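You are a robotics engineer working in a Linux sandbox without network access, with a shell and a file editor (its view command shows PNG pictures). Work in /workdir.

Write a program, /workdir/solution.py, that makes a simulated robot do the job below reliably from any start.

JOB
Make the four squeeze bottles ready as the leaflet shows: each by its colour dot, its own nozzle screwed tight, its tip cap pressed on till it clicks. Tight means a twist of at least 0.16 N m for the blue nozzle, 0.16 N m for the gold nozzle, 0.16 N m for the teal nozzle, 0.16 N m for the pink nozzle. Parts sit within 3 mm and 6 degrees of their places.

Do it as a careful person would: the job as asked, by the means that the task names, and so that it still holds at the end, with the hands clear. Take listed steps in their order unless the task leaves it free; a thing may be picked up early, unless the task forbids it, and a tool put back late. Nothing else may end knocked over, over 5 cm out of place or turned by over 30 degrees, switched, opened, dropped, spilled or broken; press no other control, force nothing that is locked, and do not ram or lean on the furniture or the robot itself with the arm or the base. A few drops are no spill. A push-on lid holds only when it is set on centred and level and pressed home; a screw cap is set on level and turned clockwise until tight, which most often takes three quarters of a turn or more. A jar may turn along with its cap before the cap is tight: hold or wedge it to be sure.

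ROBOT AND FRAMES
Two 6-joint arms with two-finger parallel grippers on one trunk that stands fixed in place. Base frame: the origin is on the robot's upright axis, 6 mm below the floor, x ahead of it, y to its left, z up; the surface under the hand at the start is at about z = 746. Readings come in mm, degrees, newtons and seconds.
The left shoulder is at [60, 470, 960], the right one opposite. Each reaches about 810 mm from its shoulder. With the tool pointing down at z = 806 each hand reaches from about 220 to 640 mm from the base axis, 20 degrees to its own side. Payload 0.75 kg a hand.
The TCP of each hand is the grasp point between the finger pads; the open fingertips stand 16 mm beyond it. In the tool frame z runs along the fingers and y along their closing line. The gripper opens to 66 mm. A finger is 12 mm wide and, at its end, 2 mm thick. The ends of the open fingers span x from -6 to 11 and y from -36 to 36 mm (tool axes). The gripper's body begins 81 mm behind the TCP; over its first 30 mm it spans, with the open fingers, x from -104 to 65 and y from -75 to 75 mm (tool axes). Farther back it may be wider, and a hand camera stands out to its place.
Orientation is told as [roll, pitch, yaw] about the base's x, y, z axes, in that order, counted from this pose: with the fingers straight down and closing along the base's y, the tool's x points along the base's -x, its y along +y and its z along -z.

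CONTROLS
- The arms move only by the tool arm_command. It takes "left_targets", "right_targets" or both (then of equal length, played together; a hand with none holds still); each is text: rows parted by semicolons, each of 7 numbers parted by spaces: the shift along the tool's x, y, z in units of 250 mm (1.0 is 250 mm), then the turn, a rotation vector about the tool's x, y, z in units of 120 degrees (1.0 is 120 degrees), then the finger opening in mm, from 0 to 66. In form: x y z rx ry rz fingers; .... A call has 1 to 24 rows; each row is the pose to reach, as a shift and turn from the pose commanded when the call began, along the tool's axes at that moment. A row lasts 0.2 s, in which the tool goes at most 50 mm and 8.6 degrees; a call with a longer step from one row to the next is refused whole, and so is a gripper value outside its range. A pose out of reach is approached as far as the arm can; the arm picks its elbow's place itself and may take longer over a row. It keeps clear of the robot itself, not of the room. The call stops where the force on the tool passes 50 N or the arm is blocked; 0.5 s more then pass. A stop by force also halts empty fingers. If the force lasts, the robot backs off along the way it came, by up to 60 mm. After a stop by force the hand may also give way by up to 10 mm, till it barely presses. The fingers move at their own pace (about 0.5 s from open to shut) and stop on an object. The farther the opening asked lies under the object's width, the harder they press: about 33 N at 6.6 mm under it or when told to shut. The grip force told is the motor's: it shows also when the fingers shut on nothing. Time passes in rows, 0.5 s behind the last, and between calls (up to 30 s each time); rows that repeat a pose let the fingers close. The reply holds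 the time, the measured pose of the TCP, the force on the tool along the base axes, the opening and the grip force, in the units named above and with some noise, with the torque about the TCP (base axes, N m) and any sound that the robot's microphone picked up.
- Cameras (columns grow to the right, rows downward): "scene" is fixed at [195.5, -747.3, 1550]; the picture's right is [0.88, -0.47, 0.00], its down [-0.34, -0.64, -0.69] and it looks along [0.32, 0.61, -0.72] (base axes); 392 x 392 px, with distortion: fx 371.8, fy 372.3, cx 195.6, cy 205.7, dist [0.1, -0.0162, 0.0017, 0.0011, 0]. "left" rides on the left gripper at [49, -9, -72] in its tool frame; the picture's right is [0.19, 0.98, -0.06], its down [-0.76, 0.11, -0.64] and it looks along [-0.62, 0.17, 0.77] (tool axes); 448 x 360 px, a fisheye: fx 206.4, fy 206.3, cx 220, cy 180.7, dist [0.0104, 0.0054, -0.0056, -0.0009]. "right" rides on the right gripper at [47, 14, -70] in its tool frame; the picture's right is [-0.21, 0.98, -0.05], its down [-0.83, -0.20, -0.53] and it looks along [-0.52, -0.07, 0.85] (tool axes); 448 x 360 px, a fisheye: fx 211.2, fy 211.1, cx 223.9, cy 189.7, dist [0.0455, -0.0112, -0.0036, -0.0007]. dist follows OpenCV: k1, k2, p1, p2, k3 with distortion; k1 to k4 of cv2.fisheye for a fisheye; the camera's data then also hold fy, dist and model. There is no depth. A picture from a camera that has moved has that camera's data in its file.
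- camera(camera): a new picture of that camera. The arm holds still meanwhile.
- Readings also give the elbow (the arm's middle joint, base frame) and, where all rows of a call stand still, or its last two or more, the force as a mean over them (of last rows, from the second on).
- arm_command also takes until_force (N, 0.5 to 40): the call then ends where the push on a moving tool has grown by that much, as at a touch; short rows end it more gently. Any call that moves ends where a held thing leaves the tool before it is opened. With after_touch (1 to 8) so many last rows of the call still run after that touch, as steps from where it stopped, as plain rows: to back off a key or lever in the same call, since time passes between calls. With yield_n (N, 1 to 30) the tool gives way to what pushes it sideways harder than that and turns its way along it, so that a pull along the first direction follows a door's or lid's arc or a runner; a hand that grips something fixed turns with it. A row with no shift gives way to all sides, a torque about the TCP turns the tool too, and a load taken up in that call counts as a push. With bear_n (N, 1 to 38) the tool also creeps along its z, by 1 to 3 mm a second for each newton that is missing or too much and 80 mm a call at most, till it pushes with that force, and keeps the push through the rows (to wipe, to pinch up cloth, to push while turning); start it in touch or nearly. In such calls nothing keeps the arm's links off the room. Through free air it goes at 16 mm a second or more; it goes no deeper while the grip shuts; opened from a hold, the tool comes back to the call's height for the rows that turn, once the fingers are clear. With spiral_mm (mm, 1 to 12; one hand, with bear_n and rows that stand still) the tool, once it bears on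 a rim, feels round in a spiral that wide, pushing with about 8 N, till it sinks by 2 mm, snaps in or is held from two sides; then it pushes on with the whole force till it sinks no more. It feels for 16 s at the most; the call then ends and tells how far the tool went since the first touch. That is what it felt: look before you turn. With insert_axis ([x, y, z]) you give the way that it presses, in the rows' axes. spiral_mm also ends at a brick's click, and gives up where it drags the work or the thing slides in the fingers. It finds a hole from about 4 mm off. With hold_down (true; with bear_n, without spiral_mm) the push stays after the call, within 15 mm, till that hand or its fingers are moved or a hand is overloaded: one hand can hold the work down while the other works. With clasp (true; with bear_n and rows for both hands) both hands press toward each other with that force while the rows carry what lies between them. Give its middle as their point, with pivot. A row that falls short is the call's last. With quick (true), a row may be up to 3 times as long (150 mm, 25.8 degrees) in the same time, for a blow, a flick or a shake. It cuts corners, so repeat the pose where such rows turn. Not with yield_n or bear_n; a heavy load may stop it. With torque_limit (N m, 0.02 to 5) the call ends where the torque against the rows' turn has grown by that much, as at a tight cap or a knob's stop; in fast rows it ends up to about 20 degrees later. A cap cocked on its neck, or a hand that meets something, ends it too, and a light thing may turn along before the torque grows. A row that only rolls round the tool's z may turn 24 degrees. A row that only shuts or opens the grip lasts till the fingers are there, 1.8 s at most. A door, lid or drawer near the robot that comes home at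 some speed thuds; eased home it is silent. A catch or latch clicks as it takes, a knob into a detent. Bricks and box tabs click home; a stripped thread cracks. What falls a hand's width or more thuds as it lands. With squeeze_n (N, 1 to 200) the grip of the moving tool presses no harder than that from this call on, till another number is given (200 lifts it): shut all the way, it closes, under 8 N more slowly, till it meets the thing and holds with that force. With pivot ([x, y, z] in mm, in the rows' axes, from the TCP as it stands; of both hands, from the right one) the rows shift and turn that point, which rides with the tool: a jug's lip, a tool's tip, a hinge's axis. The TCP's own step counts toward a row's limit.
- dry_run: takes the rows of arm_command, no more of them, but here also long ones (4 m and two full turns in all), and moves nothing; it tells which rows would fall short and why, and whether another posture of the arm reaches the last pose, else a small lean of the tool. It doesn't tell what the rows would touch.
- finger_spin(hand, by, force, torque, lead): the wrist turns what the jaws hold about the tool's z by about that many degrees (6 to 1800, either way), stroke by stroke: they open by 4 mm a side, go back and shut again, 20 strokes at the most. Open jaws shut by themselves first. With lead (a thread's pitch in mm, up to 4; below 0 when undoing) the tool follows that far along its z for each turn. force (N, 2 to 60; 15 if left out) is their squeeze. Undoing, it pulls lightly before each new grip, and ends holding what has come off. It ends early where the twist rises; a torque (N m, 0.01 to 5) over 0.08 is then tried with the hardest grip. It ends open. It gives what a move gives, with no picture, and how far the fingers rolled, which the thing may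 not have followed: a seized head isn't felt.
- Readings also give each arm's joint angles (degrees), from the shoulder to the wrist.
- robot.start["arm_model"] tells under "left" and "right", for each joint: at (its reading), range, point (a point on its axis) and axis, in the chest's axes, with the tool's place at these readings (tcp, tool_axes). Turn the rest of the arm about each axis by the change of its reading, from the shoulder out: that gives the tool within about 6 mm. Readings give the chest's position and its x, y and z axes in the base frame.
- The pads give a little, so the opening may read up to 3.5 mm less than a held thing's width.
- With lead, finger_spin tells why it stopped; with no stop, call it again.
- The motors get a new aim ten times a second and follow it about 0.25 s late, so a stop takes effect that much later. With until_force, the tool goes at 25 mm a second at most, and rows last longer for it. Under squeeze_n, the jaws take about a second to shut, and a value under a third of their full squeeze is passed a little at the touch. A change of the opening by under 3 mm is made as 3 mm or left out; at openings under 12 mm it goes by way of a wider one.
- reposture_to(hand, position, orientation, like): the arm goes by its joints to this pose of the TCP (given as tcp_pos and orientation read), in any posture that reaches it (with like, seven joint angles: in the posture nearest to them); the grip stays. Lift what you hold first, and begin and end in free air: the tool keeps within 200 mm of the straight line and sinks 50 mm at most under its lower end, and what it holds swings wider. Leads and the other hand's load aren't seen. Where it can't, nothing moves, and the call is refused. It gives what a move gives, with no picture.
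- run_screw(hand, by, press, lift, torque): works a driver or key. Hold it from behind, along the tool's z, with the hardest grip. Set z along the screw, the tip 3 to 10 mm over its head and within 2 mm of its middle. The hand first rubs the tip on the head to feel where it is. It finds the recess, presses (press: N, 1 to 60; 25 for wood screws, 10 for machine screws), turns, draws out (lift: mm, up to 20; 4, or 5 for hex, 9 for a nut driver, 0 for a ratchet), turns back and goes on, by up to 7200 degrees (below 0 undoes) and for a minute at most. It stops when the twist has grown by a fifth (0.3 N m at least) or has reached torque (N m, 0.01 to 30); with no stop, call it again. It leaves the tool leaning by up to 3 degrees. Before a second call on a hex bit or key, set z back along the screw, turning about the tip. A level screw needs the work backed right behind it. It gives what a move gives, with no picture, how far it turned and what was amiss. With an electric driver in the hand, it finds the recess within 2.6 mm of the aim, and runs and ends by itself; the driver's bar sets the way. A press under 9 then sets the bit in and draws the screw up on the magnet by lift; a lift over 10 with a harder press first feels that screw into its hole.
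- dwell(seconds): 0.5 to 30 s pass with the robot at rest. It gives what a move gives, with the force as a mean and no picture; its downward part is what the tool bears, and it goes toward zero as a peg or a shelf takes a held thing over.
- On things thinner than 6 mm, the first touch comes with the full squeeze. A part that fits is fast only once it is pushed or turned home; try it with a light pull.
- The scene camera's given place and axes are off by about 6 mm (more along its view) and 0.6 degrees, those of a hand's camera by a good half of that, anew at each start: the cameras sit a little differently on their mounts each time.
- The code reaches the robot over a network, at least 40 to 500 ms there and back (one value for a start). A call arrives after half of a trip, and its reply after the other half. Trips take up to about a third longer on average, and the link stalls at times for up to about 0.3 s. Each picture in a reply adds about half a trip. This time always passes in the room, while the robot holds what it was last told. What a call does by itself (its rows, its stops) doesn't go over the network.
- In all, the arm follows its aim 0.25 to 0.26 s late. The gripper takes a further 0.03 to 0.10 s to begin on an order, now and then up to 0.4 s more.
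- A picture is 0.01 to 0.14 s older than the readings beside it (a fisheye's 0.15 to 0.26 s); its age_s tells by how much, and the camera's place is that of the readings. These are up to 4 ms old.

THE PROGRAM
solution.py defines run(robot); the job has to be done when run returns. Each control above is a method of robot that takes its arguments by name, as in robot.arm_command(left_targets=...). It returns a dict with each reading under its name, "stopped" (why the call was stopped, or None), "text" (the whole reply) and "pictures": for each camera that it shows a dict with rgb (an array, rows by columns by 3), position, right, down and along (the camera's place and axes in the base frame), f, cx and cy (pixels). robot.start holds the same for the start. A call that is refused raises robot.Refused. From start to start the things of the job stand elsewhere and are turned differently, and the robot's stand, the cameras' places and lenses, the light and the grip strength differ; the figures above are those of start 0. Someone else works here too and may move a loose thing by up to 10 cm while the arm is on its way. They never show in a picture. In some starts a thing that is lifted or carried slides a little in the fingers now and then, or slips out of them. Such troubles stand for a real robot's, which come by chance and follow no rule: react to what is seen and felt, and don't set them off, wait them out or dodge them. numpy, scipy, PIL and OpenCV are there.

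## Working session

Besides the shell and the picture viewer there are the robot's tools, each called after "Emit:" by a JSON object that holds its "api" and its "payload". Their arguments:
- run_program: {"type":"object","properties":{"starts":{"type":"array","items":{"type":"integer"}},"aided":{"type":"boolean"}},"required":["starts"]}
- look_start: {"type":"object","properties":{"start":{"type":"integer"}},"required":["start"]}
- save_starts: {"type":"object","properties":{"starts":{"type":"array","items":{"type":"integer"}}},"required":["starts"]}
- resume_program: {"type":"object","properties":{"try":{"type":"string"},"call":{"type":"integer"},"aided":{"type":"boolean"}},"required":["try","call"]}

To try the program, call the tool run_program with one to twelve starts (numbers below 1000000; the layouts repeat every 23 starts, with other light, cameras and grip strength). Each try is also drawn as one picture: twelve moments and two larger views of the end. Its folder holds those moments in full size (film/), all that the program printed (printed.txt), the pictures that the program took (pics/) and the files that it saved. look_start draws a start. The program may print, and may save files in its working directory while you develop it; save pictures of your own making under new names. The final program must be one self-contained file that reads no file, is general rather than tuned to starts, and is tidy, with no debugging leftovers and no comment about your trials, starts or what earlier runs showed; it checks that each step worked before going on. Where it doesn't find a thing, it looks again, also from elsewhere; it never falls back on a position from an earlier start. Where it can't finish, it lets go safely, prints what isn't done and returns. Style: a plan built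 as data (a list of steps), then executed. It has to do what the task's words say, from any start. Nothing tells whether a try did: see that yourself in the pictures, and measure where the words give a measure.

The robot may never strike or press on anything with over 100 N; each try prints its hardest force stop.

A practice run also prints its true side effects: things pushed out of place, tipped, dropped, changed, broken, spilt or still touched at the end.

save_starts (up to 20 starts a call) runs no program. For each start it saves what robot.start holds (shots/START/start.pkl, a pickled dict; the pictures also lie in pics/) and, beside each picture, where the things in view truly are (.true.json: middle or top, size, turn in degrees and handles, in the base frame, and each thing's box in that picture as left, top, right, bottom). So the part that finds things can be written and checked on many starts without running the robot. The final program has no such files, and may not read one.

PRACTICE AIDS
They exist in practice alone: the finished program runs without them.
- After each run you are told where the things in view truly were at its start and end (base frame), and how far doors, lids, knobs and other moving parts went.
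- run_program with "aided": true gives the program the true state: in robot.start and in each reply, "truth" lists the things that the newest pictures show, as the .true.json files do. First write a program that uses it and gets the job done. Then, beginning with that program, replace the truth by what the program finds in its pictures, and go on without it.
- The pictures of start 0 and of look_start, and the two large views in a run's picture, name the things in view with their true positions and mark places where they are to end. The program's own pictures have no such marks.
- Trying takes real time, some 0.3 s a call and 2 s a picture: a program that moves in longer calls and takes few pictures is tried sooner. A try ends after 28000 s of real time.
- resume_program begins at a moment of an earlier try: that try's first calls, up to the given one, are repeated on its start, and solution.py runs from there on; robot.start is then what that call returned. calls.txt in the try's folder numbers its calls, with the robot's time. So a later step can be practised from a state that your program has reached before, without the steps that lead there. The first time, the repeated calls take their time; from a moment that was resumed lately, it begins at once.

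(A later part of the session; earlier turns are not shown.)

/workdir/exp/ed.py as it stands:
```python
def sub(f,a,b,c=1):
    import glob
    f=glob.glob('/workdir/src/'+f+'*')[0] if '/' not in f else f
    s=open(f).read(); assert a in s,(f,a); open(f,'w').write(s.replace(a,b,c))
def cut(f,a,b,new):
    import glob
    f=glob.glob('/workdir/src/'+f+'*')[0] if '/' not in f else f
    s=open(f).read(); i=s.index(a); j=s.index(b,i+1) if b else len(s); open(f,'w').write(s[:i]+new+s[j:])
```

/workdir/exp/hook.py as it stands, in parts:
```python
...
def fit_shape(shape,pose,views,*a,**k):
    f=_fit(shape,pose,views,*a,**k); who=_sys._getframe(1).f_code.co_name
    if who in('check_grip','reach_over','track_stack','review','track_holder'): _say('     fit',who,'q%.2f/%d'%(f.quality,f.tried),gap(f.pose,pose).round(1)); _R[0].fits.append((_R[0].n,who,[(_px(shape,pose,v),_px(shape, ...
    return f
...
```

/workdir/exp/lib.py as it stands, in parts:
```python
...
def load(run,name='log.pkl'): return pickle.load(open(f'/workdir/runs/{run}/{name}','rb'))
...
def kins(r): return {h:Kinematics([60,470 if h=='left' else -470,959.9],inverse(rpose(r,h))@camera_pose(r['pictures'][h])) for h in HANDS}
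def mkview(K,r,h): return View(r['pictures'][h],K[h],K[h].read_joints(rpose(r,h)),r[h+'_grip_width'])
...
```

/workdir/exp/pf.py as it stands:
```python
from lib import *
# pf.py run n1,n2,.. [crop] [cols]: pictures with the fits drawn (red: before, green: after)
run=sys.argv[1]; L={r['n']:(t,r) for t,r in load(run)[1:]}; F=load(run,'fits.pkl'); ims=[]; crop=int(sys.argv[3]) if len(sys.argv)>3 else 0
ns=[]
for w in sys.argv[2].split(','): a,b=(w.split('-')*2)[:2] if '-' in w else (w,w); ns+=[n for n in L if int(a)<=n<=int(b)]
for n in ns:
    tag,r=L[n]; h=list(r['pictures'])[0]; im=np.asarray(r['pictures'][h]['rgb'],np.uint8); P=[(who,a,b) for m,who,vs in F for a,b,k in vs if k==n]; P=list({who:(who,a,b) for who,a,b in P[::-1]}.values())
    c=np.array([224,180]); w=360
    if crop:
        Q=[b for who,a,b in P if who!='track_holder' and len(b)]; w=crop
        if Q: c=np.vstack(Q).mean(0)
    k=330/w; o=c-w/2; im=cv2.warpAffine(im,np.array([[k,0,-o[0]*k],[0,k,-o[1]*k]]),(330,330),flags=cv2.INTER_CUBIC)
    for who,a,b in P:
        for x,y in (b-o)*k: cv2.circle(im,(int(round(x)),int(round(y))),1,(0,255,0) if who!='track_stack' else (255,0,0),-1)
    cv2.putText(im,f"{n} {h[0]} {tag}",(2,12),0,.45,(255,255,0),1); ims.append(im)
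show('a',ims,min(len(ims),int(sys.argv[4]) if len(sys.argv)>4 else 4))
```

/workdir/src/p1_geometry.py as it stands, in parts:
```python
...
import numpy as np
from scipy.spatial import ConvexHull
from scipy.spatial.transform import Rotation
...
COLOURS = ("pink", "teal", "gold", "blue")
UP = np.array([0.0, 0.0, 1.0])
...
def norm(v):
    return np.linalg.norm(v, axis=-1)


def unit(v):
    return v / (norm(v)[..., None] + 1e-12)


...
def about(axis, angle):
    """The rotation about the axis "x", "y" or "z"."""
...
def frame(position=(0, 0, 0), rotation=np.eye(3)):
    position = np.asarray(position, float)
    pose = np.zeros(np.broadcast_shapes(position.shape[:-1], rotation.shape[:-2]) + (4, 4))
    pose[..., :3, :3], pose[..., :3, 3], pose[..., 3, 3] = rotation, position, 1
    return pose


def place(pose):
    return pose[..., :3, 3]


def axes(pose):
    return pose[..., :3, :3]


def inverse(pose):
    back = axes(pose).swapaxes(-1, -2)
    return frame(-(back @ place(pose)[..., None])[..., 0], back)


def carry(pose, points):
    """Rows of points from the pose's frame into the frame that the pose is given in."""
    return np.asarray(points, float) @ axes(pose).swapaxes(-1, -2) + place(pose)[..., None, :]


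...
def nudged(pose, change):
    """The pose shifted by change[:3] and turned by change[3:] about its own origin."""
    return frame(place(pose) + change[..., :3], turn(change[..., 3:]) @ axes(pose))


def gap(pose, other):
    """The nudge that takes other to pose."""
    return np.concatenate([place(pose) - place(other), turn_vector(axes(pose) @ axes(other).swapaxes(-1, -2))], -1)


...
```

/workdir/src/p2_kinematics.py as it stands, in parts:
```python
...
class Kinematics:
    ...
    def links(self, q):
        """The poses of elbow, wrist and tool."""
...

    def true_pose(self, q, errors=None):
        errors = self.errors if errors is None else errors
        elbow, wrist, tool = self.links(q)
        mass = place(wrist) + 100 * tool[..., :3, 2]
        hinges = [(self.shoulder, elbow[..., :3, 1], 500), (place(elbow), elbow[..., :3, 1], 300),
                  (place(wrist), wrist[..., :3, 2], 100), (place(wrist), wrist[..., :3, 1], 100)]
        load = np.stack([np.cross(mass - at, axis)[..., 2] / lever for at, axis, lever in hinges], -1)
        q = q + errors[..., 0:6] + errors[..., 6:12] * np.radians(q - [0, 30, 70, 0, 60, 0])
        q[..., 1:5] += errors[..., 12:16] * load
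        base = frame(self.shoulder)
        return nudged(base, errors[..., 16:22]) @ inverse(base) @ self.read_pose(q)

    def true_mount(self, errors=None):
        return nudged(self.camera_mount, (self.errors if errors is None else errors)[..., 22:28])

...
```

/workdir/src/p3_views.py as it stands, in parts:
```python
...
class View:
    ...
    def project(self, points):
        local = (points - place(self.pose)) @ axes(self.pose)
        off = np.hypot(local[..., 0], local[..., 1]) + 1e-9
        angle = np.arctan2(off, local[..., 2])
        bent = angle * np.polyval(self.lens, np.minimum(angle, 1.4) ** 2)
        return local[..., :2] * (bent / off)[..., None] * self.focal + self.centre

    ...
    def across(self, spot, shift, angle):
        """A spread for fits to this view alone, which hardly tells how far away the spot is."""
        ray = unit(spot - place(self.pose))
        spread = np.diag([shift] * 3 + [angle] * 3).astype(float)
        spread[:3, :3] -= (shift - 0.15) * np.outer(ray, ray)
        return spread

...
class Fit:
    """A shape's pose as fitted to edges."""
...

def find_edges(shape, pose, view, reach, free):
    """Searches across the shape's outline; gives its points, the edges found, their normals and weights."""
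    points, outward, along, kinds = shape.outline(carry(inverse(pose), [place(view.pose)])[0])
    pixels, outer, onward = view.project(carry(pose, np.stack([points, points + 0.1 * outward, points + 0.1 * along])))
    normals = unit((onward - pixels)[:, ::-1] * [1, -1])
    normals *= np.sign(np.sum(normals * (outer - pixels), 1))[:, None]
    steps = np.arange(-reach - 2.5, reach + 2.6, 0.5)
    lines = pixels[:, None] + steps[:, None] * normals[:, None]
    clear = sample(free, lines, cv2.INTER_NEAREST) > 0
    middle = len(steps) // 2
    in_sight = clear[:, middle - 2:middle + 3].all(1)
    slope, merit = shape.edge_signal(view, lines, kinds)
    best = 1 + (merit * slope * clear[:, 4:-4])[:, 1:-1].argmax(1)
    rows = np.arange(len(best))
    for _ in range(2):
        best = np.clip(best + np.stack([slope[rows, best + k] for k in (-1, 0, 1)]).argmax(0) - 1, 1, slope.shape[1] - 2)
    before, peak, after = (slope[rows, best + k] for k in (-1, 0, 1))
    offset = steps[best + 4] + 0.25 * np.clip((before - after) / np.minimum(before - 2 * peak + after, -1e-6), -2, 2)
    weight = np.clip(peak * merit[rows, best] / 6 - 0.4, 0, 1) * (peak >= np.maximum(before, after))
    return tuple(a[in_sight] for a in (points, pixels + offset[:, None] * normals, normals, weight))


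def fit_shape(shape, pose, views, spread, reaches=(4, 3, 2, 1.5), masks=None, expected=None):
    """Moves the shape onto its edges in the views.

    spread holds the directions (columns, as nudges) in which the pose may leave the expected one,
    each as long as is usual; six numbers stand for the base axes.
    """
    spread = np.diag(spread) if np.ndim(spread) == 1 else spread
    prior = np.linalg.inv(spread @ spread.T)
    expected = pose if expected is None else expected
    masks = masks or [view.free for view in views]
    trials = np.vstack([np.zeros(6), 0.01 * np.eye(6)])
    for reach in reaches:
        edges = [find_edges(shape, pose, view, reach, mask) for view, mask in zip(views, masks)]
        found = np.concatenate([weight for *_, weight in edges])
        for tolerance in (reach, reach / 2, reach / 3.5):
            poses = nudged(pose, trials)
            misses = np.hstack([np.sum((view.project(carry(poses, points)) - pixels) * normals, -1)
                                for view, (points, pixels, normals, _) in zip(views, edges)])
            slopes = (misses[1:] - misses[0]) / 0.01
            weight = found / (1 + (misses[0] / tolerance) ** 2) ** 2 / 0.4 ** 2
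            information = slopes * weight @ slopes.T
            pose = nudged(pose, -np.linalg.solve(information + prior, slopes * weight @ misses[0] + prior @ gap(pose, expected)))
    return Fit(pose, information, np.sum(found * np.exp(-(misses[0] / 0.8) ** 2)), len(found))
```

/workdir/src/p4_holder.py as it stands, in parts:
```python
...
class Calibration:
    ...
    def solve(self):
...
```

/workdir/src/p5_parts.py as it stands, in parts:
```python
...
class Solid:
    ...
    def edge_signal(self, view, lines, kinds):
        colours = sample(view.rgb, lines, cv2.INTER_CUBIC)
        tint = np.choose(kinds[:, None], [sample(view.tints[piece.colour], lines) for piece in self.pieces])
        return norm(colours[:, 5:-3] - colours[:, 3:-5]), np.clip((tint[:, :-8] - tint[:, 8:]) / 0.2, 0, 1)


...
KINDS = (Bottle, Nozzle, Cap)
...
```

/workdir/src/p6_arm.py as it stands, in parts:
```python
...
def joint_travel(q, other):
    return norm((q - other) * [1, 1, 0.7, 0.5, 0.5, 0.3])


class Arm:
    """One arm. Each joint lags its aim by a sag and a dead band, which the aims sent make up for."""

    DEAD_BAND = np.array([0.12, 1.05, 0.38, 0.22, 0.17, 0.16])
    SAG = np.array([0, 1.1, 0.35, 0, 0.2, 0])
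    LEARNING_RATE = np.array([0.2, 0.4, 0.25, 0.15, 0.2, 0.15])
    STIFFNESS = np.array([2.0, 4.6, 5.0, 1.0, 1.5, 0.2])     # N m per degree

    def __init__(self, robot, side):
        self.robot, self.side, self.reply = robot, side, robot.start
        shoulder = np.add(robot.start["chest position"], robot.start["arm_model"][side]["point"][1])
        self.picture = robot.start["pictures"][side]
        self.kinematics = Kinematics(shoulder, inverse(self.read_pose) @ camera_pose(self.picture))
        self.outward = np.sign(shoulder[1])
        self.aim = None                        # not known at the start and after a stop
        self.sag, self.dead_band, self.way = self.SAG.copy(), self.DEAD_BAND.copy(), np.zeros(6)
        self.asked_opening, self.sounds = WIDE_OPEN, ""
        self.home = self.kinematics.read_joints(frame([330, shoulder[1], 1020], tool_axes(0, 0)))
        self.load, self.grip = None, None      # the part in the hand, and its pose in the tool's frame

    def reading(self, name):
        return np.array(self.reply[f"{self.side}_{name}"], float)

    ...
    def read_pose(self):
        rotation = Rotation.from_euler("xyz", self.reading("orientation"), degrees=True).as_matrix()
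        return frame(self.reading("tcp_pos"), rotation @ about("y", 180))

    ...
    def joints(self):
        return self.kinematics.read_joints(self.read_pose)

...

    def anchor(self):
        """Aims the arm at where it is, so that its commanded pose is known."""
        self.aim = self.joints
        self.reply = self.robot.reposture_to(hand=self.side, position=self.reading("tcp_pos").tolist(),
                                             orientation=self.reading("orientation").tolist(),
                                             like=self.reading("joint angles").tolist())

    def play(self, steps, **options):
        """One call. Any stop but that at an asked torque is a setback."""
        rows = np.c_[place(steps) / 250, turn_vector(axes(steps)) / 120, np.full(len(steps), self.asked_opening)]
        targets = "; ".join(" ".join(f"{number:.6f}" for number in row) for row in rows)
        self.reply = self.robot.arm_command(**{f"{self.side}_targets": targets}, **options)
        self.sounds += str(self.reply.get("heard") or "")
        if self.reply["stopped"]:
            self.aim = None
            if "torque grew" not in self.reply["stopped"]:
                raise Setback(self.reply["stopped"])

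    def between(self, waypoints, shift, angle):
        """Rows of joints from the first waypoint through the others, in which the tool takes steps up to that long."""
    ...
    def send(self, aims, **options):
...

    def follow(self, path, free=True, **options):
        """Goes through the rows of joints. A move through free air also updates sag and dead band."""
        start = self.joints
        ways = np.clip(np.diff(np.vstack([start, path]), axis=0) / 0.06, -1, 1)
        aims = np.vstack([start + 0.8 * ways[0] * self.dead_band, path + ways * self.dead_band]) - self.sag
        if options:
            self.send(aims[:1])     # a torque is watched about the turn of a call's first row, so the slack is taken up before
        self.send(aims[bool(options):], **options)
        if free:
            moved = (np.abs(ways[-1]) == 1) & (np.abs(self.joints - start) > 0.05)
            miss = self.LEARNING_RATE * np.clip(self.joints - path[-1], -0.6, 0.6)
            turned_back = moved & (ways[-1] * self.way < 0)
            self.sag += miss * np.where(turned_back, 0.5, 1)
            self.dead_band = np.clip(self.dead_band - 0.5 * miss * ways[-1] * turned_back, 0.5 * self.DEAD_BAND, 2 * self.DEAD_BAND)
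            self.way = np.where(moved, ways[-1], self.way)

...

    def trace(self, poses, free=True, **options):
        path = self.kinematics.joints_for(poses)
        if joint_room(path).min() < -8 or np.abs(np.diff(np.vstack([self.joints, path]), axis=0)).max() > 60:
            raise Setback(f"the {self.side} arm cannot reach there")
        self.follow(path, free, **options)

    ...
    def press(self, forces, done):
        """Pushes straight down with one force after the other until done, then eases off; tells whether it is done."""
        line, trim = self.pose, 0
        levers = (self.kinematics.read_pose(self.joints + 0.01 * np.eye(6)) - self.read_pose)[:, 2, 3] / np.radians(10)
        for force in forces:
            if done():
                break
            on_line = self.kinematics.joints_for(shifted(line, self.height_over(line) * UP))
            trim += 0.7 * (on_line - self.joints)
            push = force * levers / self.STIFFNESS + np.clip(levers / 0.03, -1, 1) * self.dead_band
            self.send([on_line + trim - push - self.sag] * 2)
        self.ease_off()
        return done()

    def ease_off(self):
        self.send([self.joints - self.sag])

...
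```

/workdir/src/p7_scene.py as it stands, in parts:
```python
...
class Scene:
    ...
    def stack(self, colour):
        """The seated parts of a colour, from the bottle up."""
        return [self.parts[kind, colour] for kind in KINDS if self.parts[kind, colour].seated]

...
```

```bash
cd /workdir && cat > exp/t25.py <<'EOF'
from lib import *
def grips(run):
    L=load(run); K=kins(L[0][1]); P={r['n']:r for t,r in L[1:]}
    for g in load(run,'grips.pkl'):
        K[g['hand']].errors=g['errors']; yield g,KINDS[g['kind']](g['colour'],g['scale']),mkview(K,P[g['n']],g['hand'])
if __name__=='__main__':
  for run in sys.argv[1:]:
    k=0
    for g,part,view in grips(run):
        if g['who']=='pick_up': grip=g['grip']; k=0; print('\n',run[-1],g['n'],str(part)[:6],end=' ')
        k+=1
        if k>3: continue
        expected=view.tool@grip; sliding=np.kron(np.eye(2),axes(view.tool))*[4,1,4,.5,3,.5]
        f=max((fit_shape(part.shape,nudged(expected,sliding@[x,0,z,0,0,0]),[view],sliding,(12,8,5,3,2,1.5),expected=expected) for x,z in((0,0),(1.5,1),(-1.5,1),(0,2))),key=lambda f:f.quality)
        d=gap(inverse(view.tool)@f.pose,grip); ray=unit(place(grip)-place(view.kinematics.true_mount())); e=carry(inverse(view.tool)@f.pose,[[0,0,(part.foot+part.top)/2]])[0]-g['true']
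        print('| q%.2f ray %.1f rot %.1f E%.1f'%(f.quality,d[:3]@ray,d[4],e@ray),end=' ')
EOF
cd exp && python3 t25.py 033_start{0,1,2,3,4,6}; python3 pf.py 033_start4 274-281,335-342 0 3; cp ../v/a.png ../v/b.png;  python3 pf.py 033_start6 114-121,307-315 0 3; python3 -c "
import cv2,numpy as np
a,b=cv2.imread('../v/a.png'),cv2.imread('../v/b.png'); cv2.imwrite('../v/a.png',np.vstack([b[-660:],a[-660:]]))"
```

```text
 0 135 pink b | q0.64 ray 1.0 rot -0.0 E-0.4 | q0.62 ray -0.3 rot 1.1 E-0.3 
 0 165 pink b | q0.54 ray 1.7 rot -1.3 E0.9 | q0.45 ray -0.7 rot 2.6 E-0.8 | q0.44 ray 0.0 rot 3.9 E1.8 
 0 225 teal b | q0.55 ray 0.9 rot -1.4 E-1.5 | q0.57 ray 1.0 rot -1.3 E-1.2 
 0 254 teal b | q0.69 ray 0.2 rot -1.5 E2.3 | q0.69 ray 0.4 rot -1.2 E1.1 
 0 293 gold b | q0.54 ray 0.2 rot -1.0 E-1.1 | q0.52 ray 2.6 rot -0.7 E4.7 
 0 324 gold b | q0.51 ray 0.7 rot 0.9 E-0.7 | q0.61 ray 0.1 rot 0.9 E0.6 
 0 360 blue b | q0.57 ray 1.2 rot 0.2 E0.2 | q0.61 ray -1.1 rot 1.0 E-1.0 
 0 389 blue b | q0.60 ray 0.0 rot -0.6 E-0.1 | q0.55 ray 0.2 rot -0.2 E-0.5 
 0 428 pink n | q0.65 ray 1.1 rot 0.9 E3.0 | q0.55 ray -0.2 rot -0.5 E-0.7 
 1 132 pink b | q0.58 ray 0.9 rot 1.5 E-0.9 | q0.47 ray 0.5 rot 1.4 E-0.5 
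 1 168 teal b | q0.60 ray 4.4 rot 0.4 E2.8 | q0.53 ray 2.5 rot 1.9 E1.2 
 1 203 gold b | q0.51 ray 1.9 rot 1.0 E0.2 | q0.58 ray 1.3 rot 1.1 E1.3 
 1 237 blue b | q0.67 ray 1.2 rot 1.0 E1.1 | q0.53 ray 1.6 rot 1.4 E1.4 
 1 272 pink n | q0.58 ray 0.6 rot -5.0 E5.2 | q0.55 ray 0.5 rot -5.2 E3.6 
 1 304 pink n | q0.53 ray 1.9 rot 5.8 E2.0 | q0.53 ray 1.2 rot 0.1 E0.3 
 2 132 teal b | q0.52 ray -2.7 rot -1.6 E-2.9 | q0.53 ray -1.2 rot -1.8 E0.8 
 2 159 teal b | q0.52 ray 4.2 rot 0.6 E2.0 | q0.47 ray 4.4 rot 1.2 E3.7 
 2 199 pink b | q0.56 ray -1.2 rot 1.3 E-1.7 | q0.47 ray -0.1 rot 2.4 E0.1 
 2 233 gold b | q0.55 ray 1.5 rot 0.8 E-0.3 | q0.57 ray 1.3 rot 0.8 E0.1 
 2 262 gold b | q0.56 ray 0.3 rot 1.2 E-0.1 | q0.52 ray 0.4 rot -0.3 E0.9 | q0.53 ray 0.4 rot -0.2 E-0.2 
 2 305 blue b | q0.42 ray 1.2 rot -0.0 E1.2 | q0.52 ray 0.0 rot 0.9 E-0.0 
 2 336 blue b | q0.53 ray -0.9 rot 0.9 E0.8 | q0.52 ray -0.8 rot 1.0 E1.3 
 2 375 teal n | q0.58 ray 1.4 rot -1.0 E4.2 | q0.50 ray 0.8 rot -0.8 E0.3 
 3 138 pink b | q0.48 ray 1.5 rot -1.4 E-0.1 | q0.54 ray 1.5 rot -0.3 E0.6 
 3 174 teal b | q0.52 ray 1.3 rot 0.8 E0.6 | q0.47 ray 1.4 rot -0.8 E-0.7 
 3 211 gold b | q0.56 ray 1.4 rot -0.5 E2.4 | q0.48 ray 0.2 rot -0.1 E0.5 
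 3 245 blue b | q0.54 ray 2.9 rot -1.5 E1.9 | q0.56 ray 2.7 rot -1.6 E1.4 
 3 278 blue b | q0.55 ray 1.9 rot 0.4 E2.2 | q0.50 ray 0.0 rot 1.6 E0.0 
 3 312 pink n | q0.66 ray 1.4 rot 5.7 E2.6 | q0.41 ray -0.0 rot -1.2 E-0.5 
 3 513 teal n | q0.83 ray -0.2 rot -0.9 E1.3 | q0.78 ray -0.9 rot -0.5 E1.0 | q0.79 ray -1.0 rot 0.0 E-0.0 
 4 137 pink b | q0.57 ray 3.7 rot 2.6 E1.6 | q0.60 ray 3.7 rot 1.7 E2.1 
 4 174 teal b | q0.53 ray 2.6 rot -1.9 E3.1 | q0.54 ray 2.9 rot -1.7 E1.6 
 4 210 gold b | q0.57 ray 3.0 rot -0.0 E3.2 | q0.57 ray -0.9 rot 1.1 E-2.7 
 4 251 blue b | q0.54 ray 0.9 rot 0.3 E1.4 | q0.50 ray 1.9 rot 0.6 E1.2 
 4 309 pink n | q0.70 ray -0.4 rot -2.1 E-1.0 | q0.65 ray -0.7 rot -1.9 E0.7 
 4 370 pink n | q0.44 ray 0.5 rot -1.7 E-1.1 | q0.44 ray -1.7 rot 0.4 E-5.4 
 6 150 pink b | q0.37 ray -0.1 rot -5.1 E-0.3 | q0.55 ray 0.4 rot 1.1 E0.4 
 6 177 pink b | q0.52 ray 0.5 rot -1.3 E-0.2 | q0.50 ray 0.8 rot 0.2 E0.9 
 6 214 teal b | q0.59 ray 1.4 rot -1.5 E2.1 | q0.47 ray 2.0 rot -0.5 E2.6 
 6 249 gold b | q0.58 ray 2.7 rot 0.7 E1.9 | q0.53 ray -1.2 rot 1.5 E-2.2 
 6 285 blue b | q0.59 ray 2.0 rot 0.2 E1.4 | q0.37 ray 1.0 rot -0.8 E0.4 
 6 339 pink n | q0.60 ray 0.7 rot -1.4 E0.3 | q0.54 ray 3.1 rot -4.3 E-0.6 | q0.42 ray -4.7 rot -1.8 E-9.1 
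 6 484 pink n | q0.48 ray -1.5 rot -2.0 E1.9 | q0.62 ray -1.4 rot -1.1 E-2.2 | q0.62 ray -1.4 rot -1.0 E-1.8 
 6 650 pink n | q0.46 ray -4.1 rot -0.8 E-1.8 | q0.49 ray -1.1 rot -1.1 E-1.7 | q0.49 ray -1.2 rot 1.3 E-2.0 
 6 763 teal n | q0.37 ray -12.2 rot -3.1 E-1.7 | q0.25 ray -21.7 rot 0.8 E-11.9 | q0.31 ray -24.4 rot -1.6 E-15.1 
 6 1079 gold n | q0.44 ray 0.9 rot -1.3 E-0.7 | q0.74 ray 0.5 rot -1.1 E-1.1 | q0.76 ray 0.7 rot -0.9 E-1.7 
```

View /workdir/v/a.png

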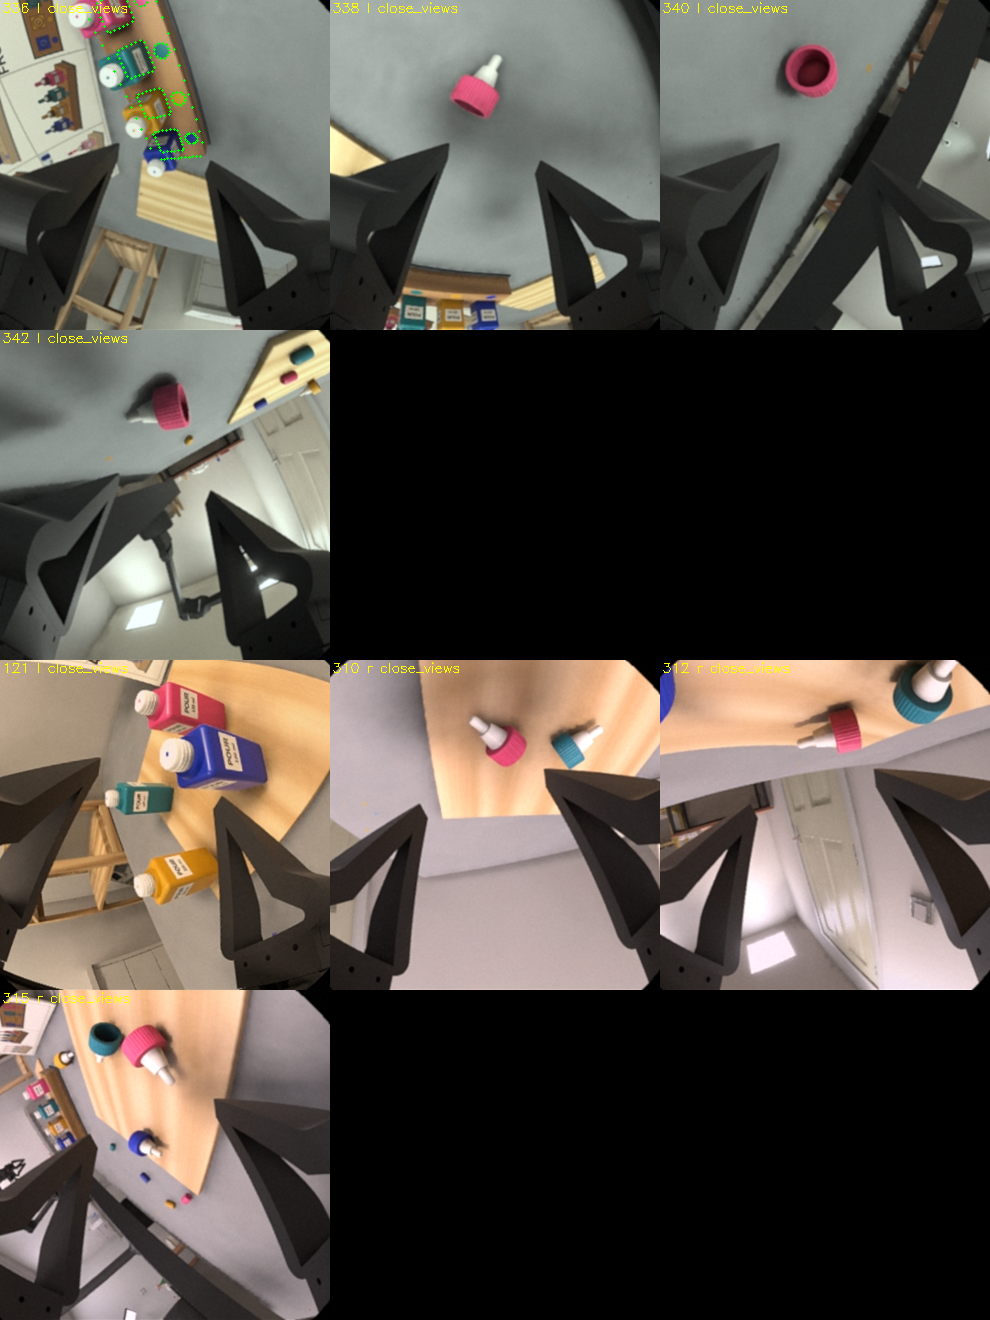

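```bash
cd /workdir && cat > exp/t26.py <<'EOF'
from t25 import *
D={}
for run in sys.argv[1:]:
    for g,part,view in grips(run):
        if g['n']>520: continue
        expected=view.tool@g['after']; sliding=np.kron(np.eye(2),axes(view.tool))*[.3,1,.3,.5,2,.5]
        f=fit_shape(part.shape,expected,[view],view.across(place(expected),1,1),(5,3,2,1.5))
        pts,px,nn,w=find_edges(part.shape,f.pose,view,4,view.free); P=carry(f.pose,pts); miss=np.sum((px-view.project(P))*nn,1)*norm(P-place(view.pose))/208
        D.setdefault(part.NAME,[]).append(np.c_[pts[:,2]/part.scale,norm(pts[:,:2])/part.scale,miss,w,np.full(len(w),int(run[-1])),np.full(len(w),COLOURS.index(part.colour))])
for k,v in D.items():
    v=np.vstack(v); print(k)
    for a,b in zip(*(lambda e:(e,e[1:]))([-41,-39,-35,-20,0,20,35,39,40.1,40.3,45.3,45.5,56.4,57] if k=='bottle' else [-8.3,-8.1,8.1,8.3,15,22.5,22.7,34.1,35.3])):
        s=v[(v[:,0]>a)&(v[:,0]<=b)]; g=s[s[:,3]>.5]
        if len(g): print(' z',a,b,len(s),'found %.2f'%s[:,3].mean(),'r %.1f'%np.median(s[:,1]),np.percentile(g[:,2],[15,50,85]).round(2),[round(float(np.median(g[g[:,4]==r,2])),1) for r in np.unique(g[:,4])])
EOF
cd exp && python3 t26.py 033_start{0,1,2,3,4,6}; python3 pf.py 033_start3 138,174,211,316 260 4
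```

```text
bottle
 z -39 -35 1099 found 0.94 r 22.0 [-0.13  0.03  0.21] [0.0, 0.0, 0.0, 0.0, 0.0, 0.0]
 z -35 -20 558 found 0.96 r 24.8 [-0.49 -0.11  0.1 ] [-0.1, -0.3, -0.2, -0.0, -0.0, 0.0]
 z -20 0 789 found 0.97 r 24.8 [-0.46 -0.12  0.03] [-0.0, -0.4, -0.2, -0.1, -0.2, -0.1]
 z 0 20 765 found 0.96 r 24.8 [-0.44 -0.09  0.07] [-0.0, -0.3, -0.1, -0.2, -0.2, -0.1]
 z 20 35 242 found 0.95 r 26.0 [-0.54 -0.07  0.16] [-0.0, -0.4, -0.0, -0.2, -0.2, -0.1]
 z 35 39 571 found 0.91 r 23.2 [-0.72 -0.06  0.37] [-0.0, -0.3, -0.1, 0.1, -0.1, -0.1]
 z 39 40.1 28 found 0.88 r 22.2 [-0.67  0.43  1.2 ] [0.4, -1.1, -0.3, 0.3, 0.3, 0.9]
 z 40.1 40.3 53 found 0.67 r 19.0 [-1.28 -0.09  1.19] [0.3, 1.7, -0.1, -0.7, 0.3]
 z 40.3 45.3 210 found 0.70 r 13.1 [-0.2   0.83  1.49] [0.7, -0.1, 0.7, 1.0, 0.5, 0.8]
 z 45.3 45.5 1208 found 0.92 r 11.2 [-0.16  0.01  0.28] [-0.0, 0.0, 0.0, 0.0, 0.0, 0.0]
 z 45.5 56.4 835 found 0.46 r 11.2 [-0.33  0.11  0.55] [0.2, 0.1, 0.2, 0.0, 0.1, 0.0]
 z 56.4 57 1398 found 0.37 r 11.2 [-0.61 -0.01  0.63] [0.0, -0.1, -0.0, 0.1, 0.0, 0.0]
nozzle
 z -8.3 -8.1 612 found 0.79 r 14.8 [-0.12  0.02  0.45] [-0.0, -0.0, -0.0, 0.0, 0.0, 0.1]
 z -8.1 8.1 55 found 0.84 r 14.8 [-0.12  0.2   1.64] [0.2, 0.1, -0.0, 0.3]
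 z 8.1 8.3 435 found 0.86 r 14.8 [-0.19 -0.03  0.12] [-0.0, -0.1, -0.3, 0.0, -0.1, -0.1]
 z 8.3 15 118 found 0.86 r 8.3 [-0.05  0.1   0.21] [-0.0, 0.0, 0.1, 0.0, 0.2, 0.1]
 z 15 22.5 185 found 0.71 r 7.0 [-0.15  0.04  0.18] [-0.1, 0.1, 0.0, -0.1, 0.1, 0.1]
 z 22.5 22.7 195 found 0.59 r 6.2 [-0.09  0.03  0.16] [0.0, -0.4, -0.0, 0.0, -0.0, 0.1]
 z 22.7 34.1 229 found 0.58 r 3.5 [-0.27  0.06  0.32] [-0.0, -1.0, -0.0, -0.1, 0.1, 0.1]
 z 34.1 35.3 220 found 0.76 r 3.3 [-0.1   0.    0.16] [0.0, 0.0, -0.0, -0.0, 0.1, -0.0]
```

View /workdir/v/a.png

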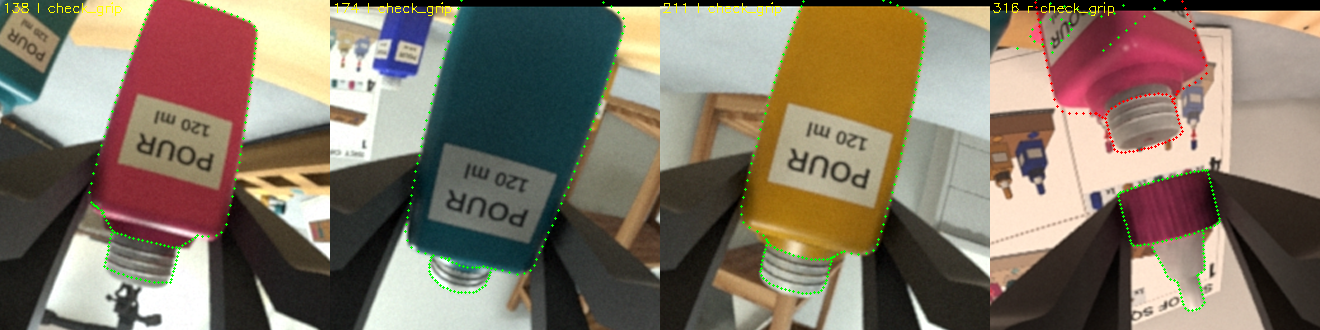

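```bash
cd /workdir && cp -r src /tmp/src_033 && cat > /tmp/e.py <<'EOF'
exec(open('/workdir/exp/ed.py').read())
cut('p2','    def true_pose','        base = frame(self.shoulder)','''    def loads(self, q):
        """The hand's weight on each joint, about 1 where it has its full leverage."""
        elbow, wrist, tool = self.links(q)
        mass = place(wrist) + 100 * tool[..., :3, 2]
        hinges = [(self.shoulder, UP, 500), (self.shoulder, elbow[..., :3, 1], 500), (place(elbow), elbow[..., :3, 1], 300),
                  *((place(wrist), axis, 100) for axis in (wrist[..., :3, 2], tool_pitch_axis(wrist), tool[..., :3, 2]))]
        return np.stack([np.cross(mass - at, axis)[..., 2] / lever for at, axis, lever in hinges], -1)

    def true_pose(self, q, errors=None):
        errors = self.errors if errors is None else errors
        loads = self.loads(q)
        q = q + errors[..., 0:6] + errors[..., 6:12] * np.radians(q - [0, 30, 70, 0, 60, 0])
        q[..., 1:5] += errors[..., 12:16] * loads[..., 1:5]
'''.replace('tool_pitch_axis(wrist)','wrist[..., :3, 1]'))
cut('p6','    DEAD_BAND =','    STIFFNESS','''    IDLE_BAND = np.array([0.17, 0.36, 0.34, 0.18, 0.21, 0.19])
    LOAD_BAND = np.array([0, 0.8, 0.08, 0, 0, 0])
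    LOAD_SAG = np.array([0, 1.42, 0.36, 0.49, 0.13, 0])
    LEARNING_RATE = np.array([0.1, 0.17, 0.08, 0.06, 0.06, 0.06])
''')
sub('p6','        self.sag, self.dead_band, self.way = self.SAG.copy(), self.DEAD_BAND.copy(), np.zeros(6)\n','        self.extra_sag, self.extra_band = np.zeros(6), np.zeros(6)\n')
cut('p6','    def follow','    def trace','''    def aims_for(self, q, ways):
        """The aims that bring the joints to q, each coming from below (1), from above (-1) or standing there (0)."""
        loads = self.kinematics.loads(q)
        return q + ways * (self.IDLE_BAND + self.LOAD_BAND * np.abs(loads) + self.extra_band) - self.LOAD_SAG * loads - self.extra_sag

    def follow(self, path, free=True, **options):
        """Goes through the rows of joints. A move through free air also updates sag and dead band."""
        path = np.vstack([self.joints, path])
        ways = np.clip(np.diff(path, axis=0) / 0.06, -1, 1)
        aims = self.aims_for(path, np.vstack([0.8 * ways[0], ways]))
        if options:
            self.send(aims[:1])     # a torque is watched about the turn of a call's first row, so the slack is taken up before
        self.send(aims[bool(options):], **options)
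        if free:
            miss = self.LEARNING_RATE * np.clip(self.joints - path[-1], -0.6, 0.6)
            self.extra_sag = np.clip(self.extra_sag + miss, -0.5, 0.5)
            self.extra_band = np.clip(self.extra_band - miss * ways[-1], -0.7 * self.IDLE_BAND, 1.2 * self.IDLE_BAND)

    def swing(self, waypoints):
        """Goes by the joints through the waypoints, slowing down at the end."""
        waypoints = np.vstack([self.joints, *waypoints])
        waypoints = waypoints[np.r_[True, True, joint_travel(waypoints[2:], waypoints[1:-1]) > 0]]
        path = np.vstack([self.joints, self.between(waypoints, *((30, 5) if self.load else (42, 7)))])
        self.follow(np.vstack([path[1:-1], (path[-2] + 2 * path[-1]) / 3, path[-1]]))

''')
sub('p6','''            push = force * levers / self.STIFFNESS + np.clip(levers / 0.03, -1, 1) * self.dead_band
            self.send([on_line + trim - push - self.sag] * 2)''','''            self.send([self.aims_for(on_line, -np.clip(levers / 0.03, -1, 1)) + trim - force * levers / self.STIFFNESS] * 2)''')
sub('p6','self.send([self.joints - self.sag])','self.send([self.aims_for(self.joints, 0)])')
cut('p6','    def anchor','    def play','''    def anchor(self):
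        """Gives the arm the aim that keeps it where it is, so that its commanded pose is known."""
        aim = self.aims_for(self.joints, 0)
        pose = self.kinematics.read_pose(aim)
        orientation = Rotation.from_matrix(axes(pose) @ about("y", 180)).as_euler("xyz", degrees=True)
        self.reply = self.robot.reposture_to(hand=self.side, position=place(pose).tolist(), orientation=orientation.tolist(),
                                             like=self.reading("joint angles").tolist())
        self.aim = aim

''')
# fits
cut('p3','    trials = np.vstack',None,'''    trials = np.vstack([np.zeros(6), 0.01 * np.eye(6)])
    zooms = np.array([view.focal[0] / norm(place(pose) - place(view.pose)) for view in views])     # pixels per mm
    # Views never agree exactly, so each of several may be off by a little in the picture.
    offsets, slack = np.zeros((len(views), 2)), np.repeat(0.4 + 0.5 * zooms, 2) if len(views) > 1 else np.full(2, 1e-3)
    prior = block_diag(prior, np.diag(slack ** -2))
    for reach in reaches:
        edges = [find_edges(shape, pose, view, reach, mask, offset) for view, mask, offset in zip(views, masks, offsets)]
        found = np.concatenate([weight for *_, weight in edges])
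        by_offset = block_diag(*(normals for _, _, normals, _ in edges))
        for tolerance in (reach, reach / 2, reach / 3.5):
            poses = nudged(pose, trials)
            misses = np.hstack([np.sum((view.project(carry(poses, points)) + offset - pixels) * normals, -1)
                                for view, offset, (points, pixels, normals, _) in zip(views, offsets, edges)])
            slopes = np.vstack([(misses[1:] - misses[0]) / 0.01, by_offset.T])
            weight = found / (1 + (misses[0] / tolerance) ** 2) ** 2 / 0.4 ** 2
            information = slopes * weight @ slopes.T
            step = np.linalg.solve(information + prior, slopes * weight @ misses[0] + prior @ np.r_[gap(pose, expected), offsets.ravel()])
            pose, offsets = nudged(pose, -step[:6]), offsets - step[6:].reshape(-1, 2)
    leeway = np.repeat(np.hypot(0.75, 0.35 * zooms), [len(weight) for *_, weight in edges])
    return Fit(pose, information[:6, :6], np.sum(found * np.exp(-(misses[0] / leeway) ** 2)), len(found))


''')
sub('p1','from scipy.spatial import','from scipy.linalg import block_diag\nfrom scipy.spatial import')
sub('p3','def find_edges(shape, pose, view, reach, free):','def find_edges(shape, pose, view, reach, free, offset):')
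sub('p3','points + 0.1 * along])))\n','points + 0.1 * along]))) + offset\n')
sub('p3','    offset = steps[best + 4]','    across = steps[best + 4]')
sub('p3','pixels + offset[:, None] * normals','pixels + across[:, None] * normals')
sub('p5','''        return norm(colours[:, 5:-3] - colours[:, 3:-5]), np.clip((tint[:, :-8] - tint[:, 8:]) / 0.2, 0, 1)''',
'''        inside, outside = tint[:, :-8], tint[:, 8:]
        shaded = np.array([piece.colour == "white" for piece in self.pieces])[kinds, None] * np.clip((inside - 0.45) * 5, 0, 0.35)
        return norm(colours[:, 5:-3] - colours[:, 3:-5]), np.clip((inside - outside) / 0.2, shaded, 1)''')
EOF
python3 /tmp/e.py; cd exp; python3 t25.py 033_start{0,1,2,3,4,6} | grep " n \| 1 \| 4 "
```

```text
 0 428 pink n | q0.80 ray 1.2 rot 0.9 E3.1 | q0.60 ray -0.1 rot -0.5 E-0.7 
 1 132 pink b | q0.65 ray 3.5 rot -0.4 E1.5 | q0.61 ray 3.2 rot 4.1 E2.5 
 1 168 teal b | q0.67 ray 3.8 rot 0.1 E2.1 | q0.66 ray 2.6 rot 1.9 E1.2 
 1 203 gold b | q0.70 ray 1.6 rot 1.0 E-0.1 | q0.74 ray 1.3 rot 1.1 E1.3 
 1 237 blue b | q0.71 ray 1.2 rot 1.1 E1.1 | q0.65 ray 1.4 rot 1.5 E1.3 
 1 272 pink n | q0.75 ray 0.3 rot -1.3 E4.4 | q0.72 ray 0.1 rot -1.2 E2.8 
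 1 304 pink n | q0.82 ray 2.0 rot -0.6 E2.9 | q0.65 ray 1.1 rot -0.1 E0.2 
 2 375 teal n | q0.76 ray 1.1 rot -0.7 E3.9 | q0.61 ray 0.5 rot -0.6 E0.0 
 3 312 pink n | q0.75 ray 1.7 rot 5.8 E2.9 | q0.77 ray 0.1 rot -0.8 E-0.3 
 3 513 teal n | q0.86 ray -0.1 rot -0.9 E1.4 | q0.82 ray -0.9 rot -0.5 E1.0 | q0.83 ray -1.0 rot 0.0 E-0.0 
 4 137 pink b | q0.59 ray 3.7 rot 2.6 E1.6 | q0.61 ray 3.5 rot 1.7 E1.9 
 4 174 teal b | q0.59 ray 0.9 rot 3.4 E2.1 | q0.66 ray 4.3 rot 0.2 E3.3 
 4 210 gold b | q0.66 ray 0.2 rot 1.3 E0.6 | q0.68 ray -0.7 rot 1.2 E-2.5 
 4 251 blue b | q0.62 ray 1.1 rot 0.3 E1.6 | q0.63 ray 1.4 rot 0.4 E0.6 
 4 309 pink n | q0.80 ray -0.4 rot -2.2 E-1.0 | q0.70 ray -0.6 rot -1.9 E0.7 
 4 370 pink n | q0.75 ray 0.2 rot -1.5 E-1.4 | q0.60 ray -2.8 rot 0.0 E-6.3 
 6 339 pink n | q0.73 ray 0.6 rot -1.3 E0.2 | q0.59 ray 2.9 rot -4.2 E-0.7 | q0.50 ray -4.9 rot -1.8 E-9.4 
 6 484 pink n | q0.68 ray -1.4 rot -1.9 E2.0 | q0.70 ray -2.2 rot -0.7 E-3.0 | q0.69 ray -1.4 rot -1.0 E-1.7 
 6 650 pink n | q0.50 ray -3.9 rot -0.9 E-1.7 | q0.52 ray -1.6 rot -1.0 E-2.3 | q0.52 ray -1.2 rot 1.3 E-2.0 
 6 763 teal n | q0.42 ray -10.5 rot -1.7 E-0.0 | q0.27 ray -21.7 rot 0.8 E-11.9 | q0.36 ray -24.3 rot -1.8 E-15.0 
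 6 1079 gold n | q0.70 ray 1.0 rot -1.1 E-0.6 | q0.79 ray 0.5 rot -1.1 E-1.1 | q0.81 ray 0.7 rot -1.1 E-1.6 
```

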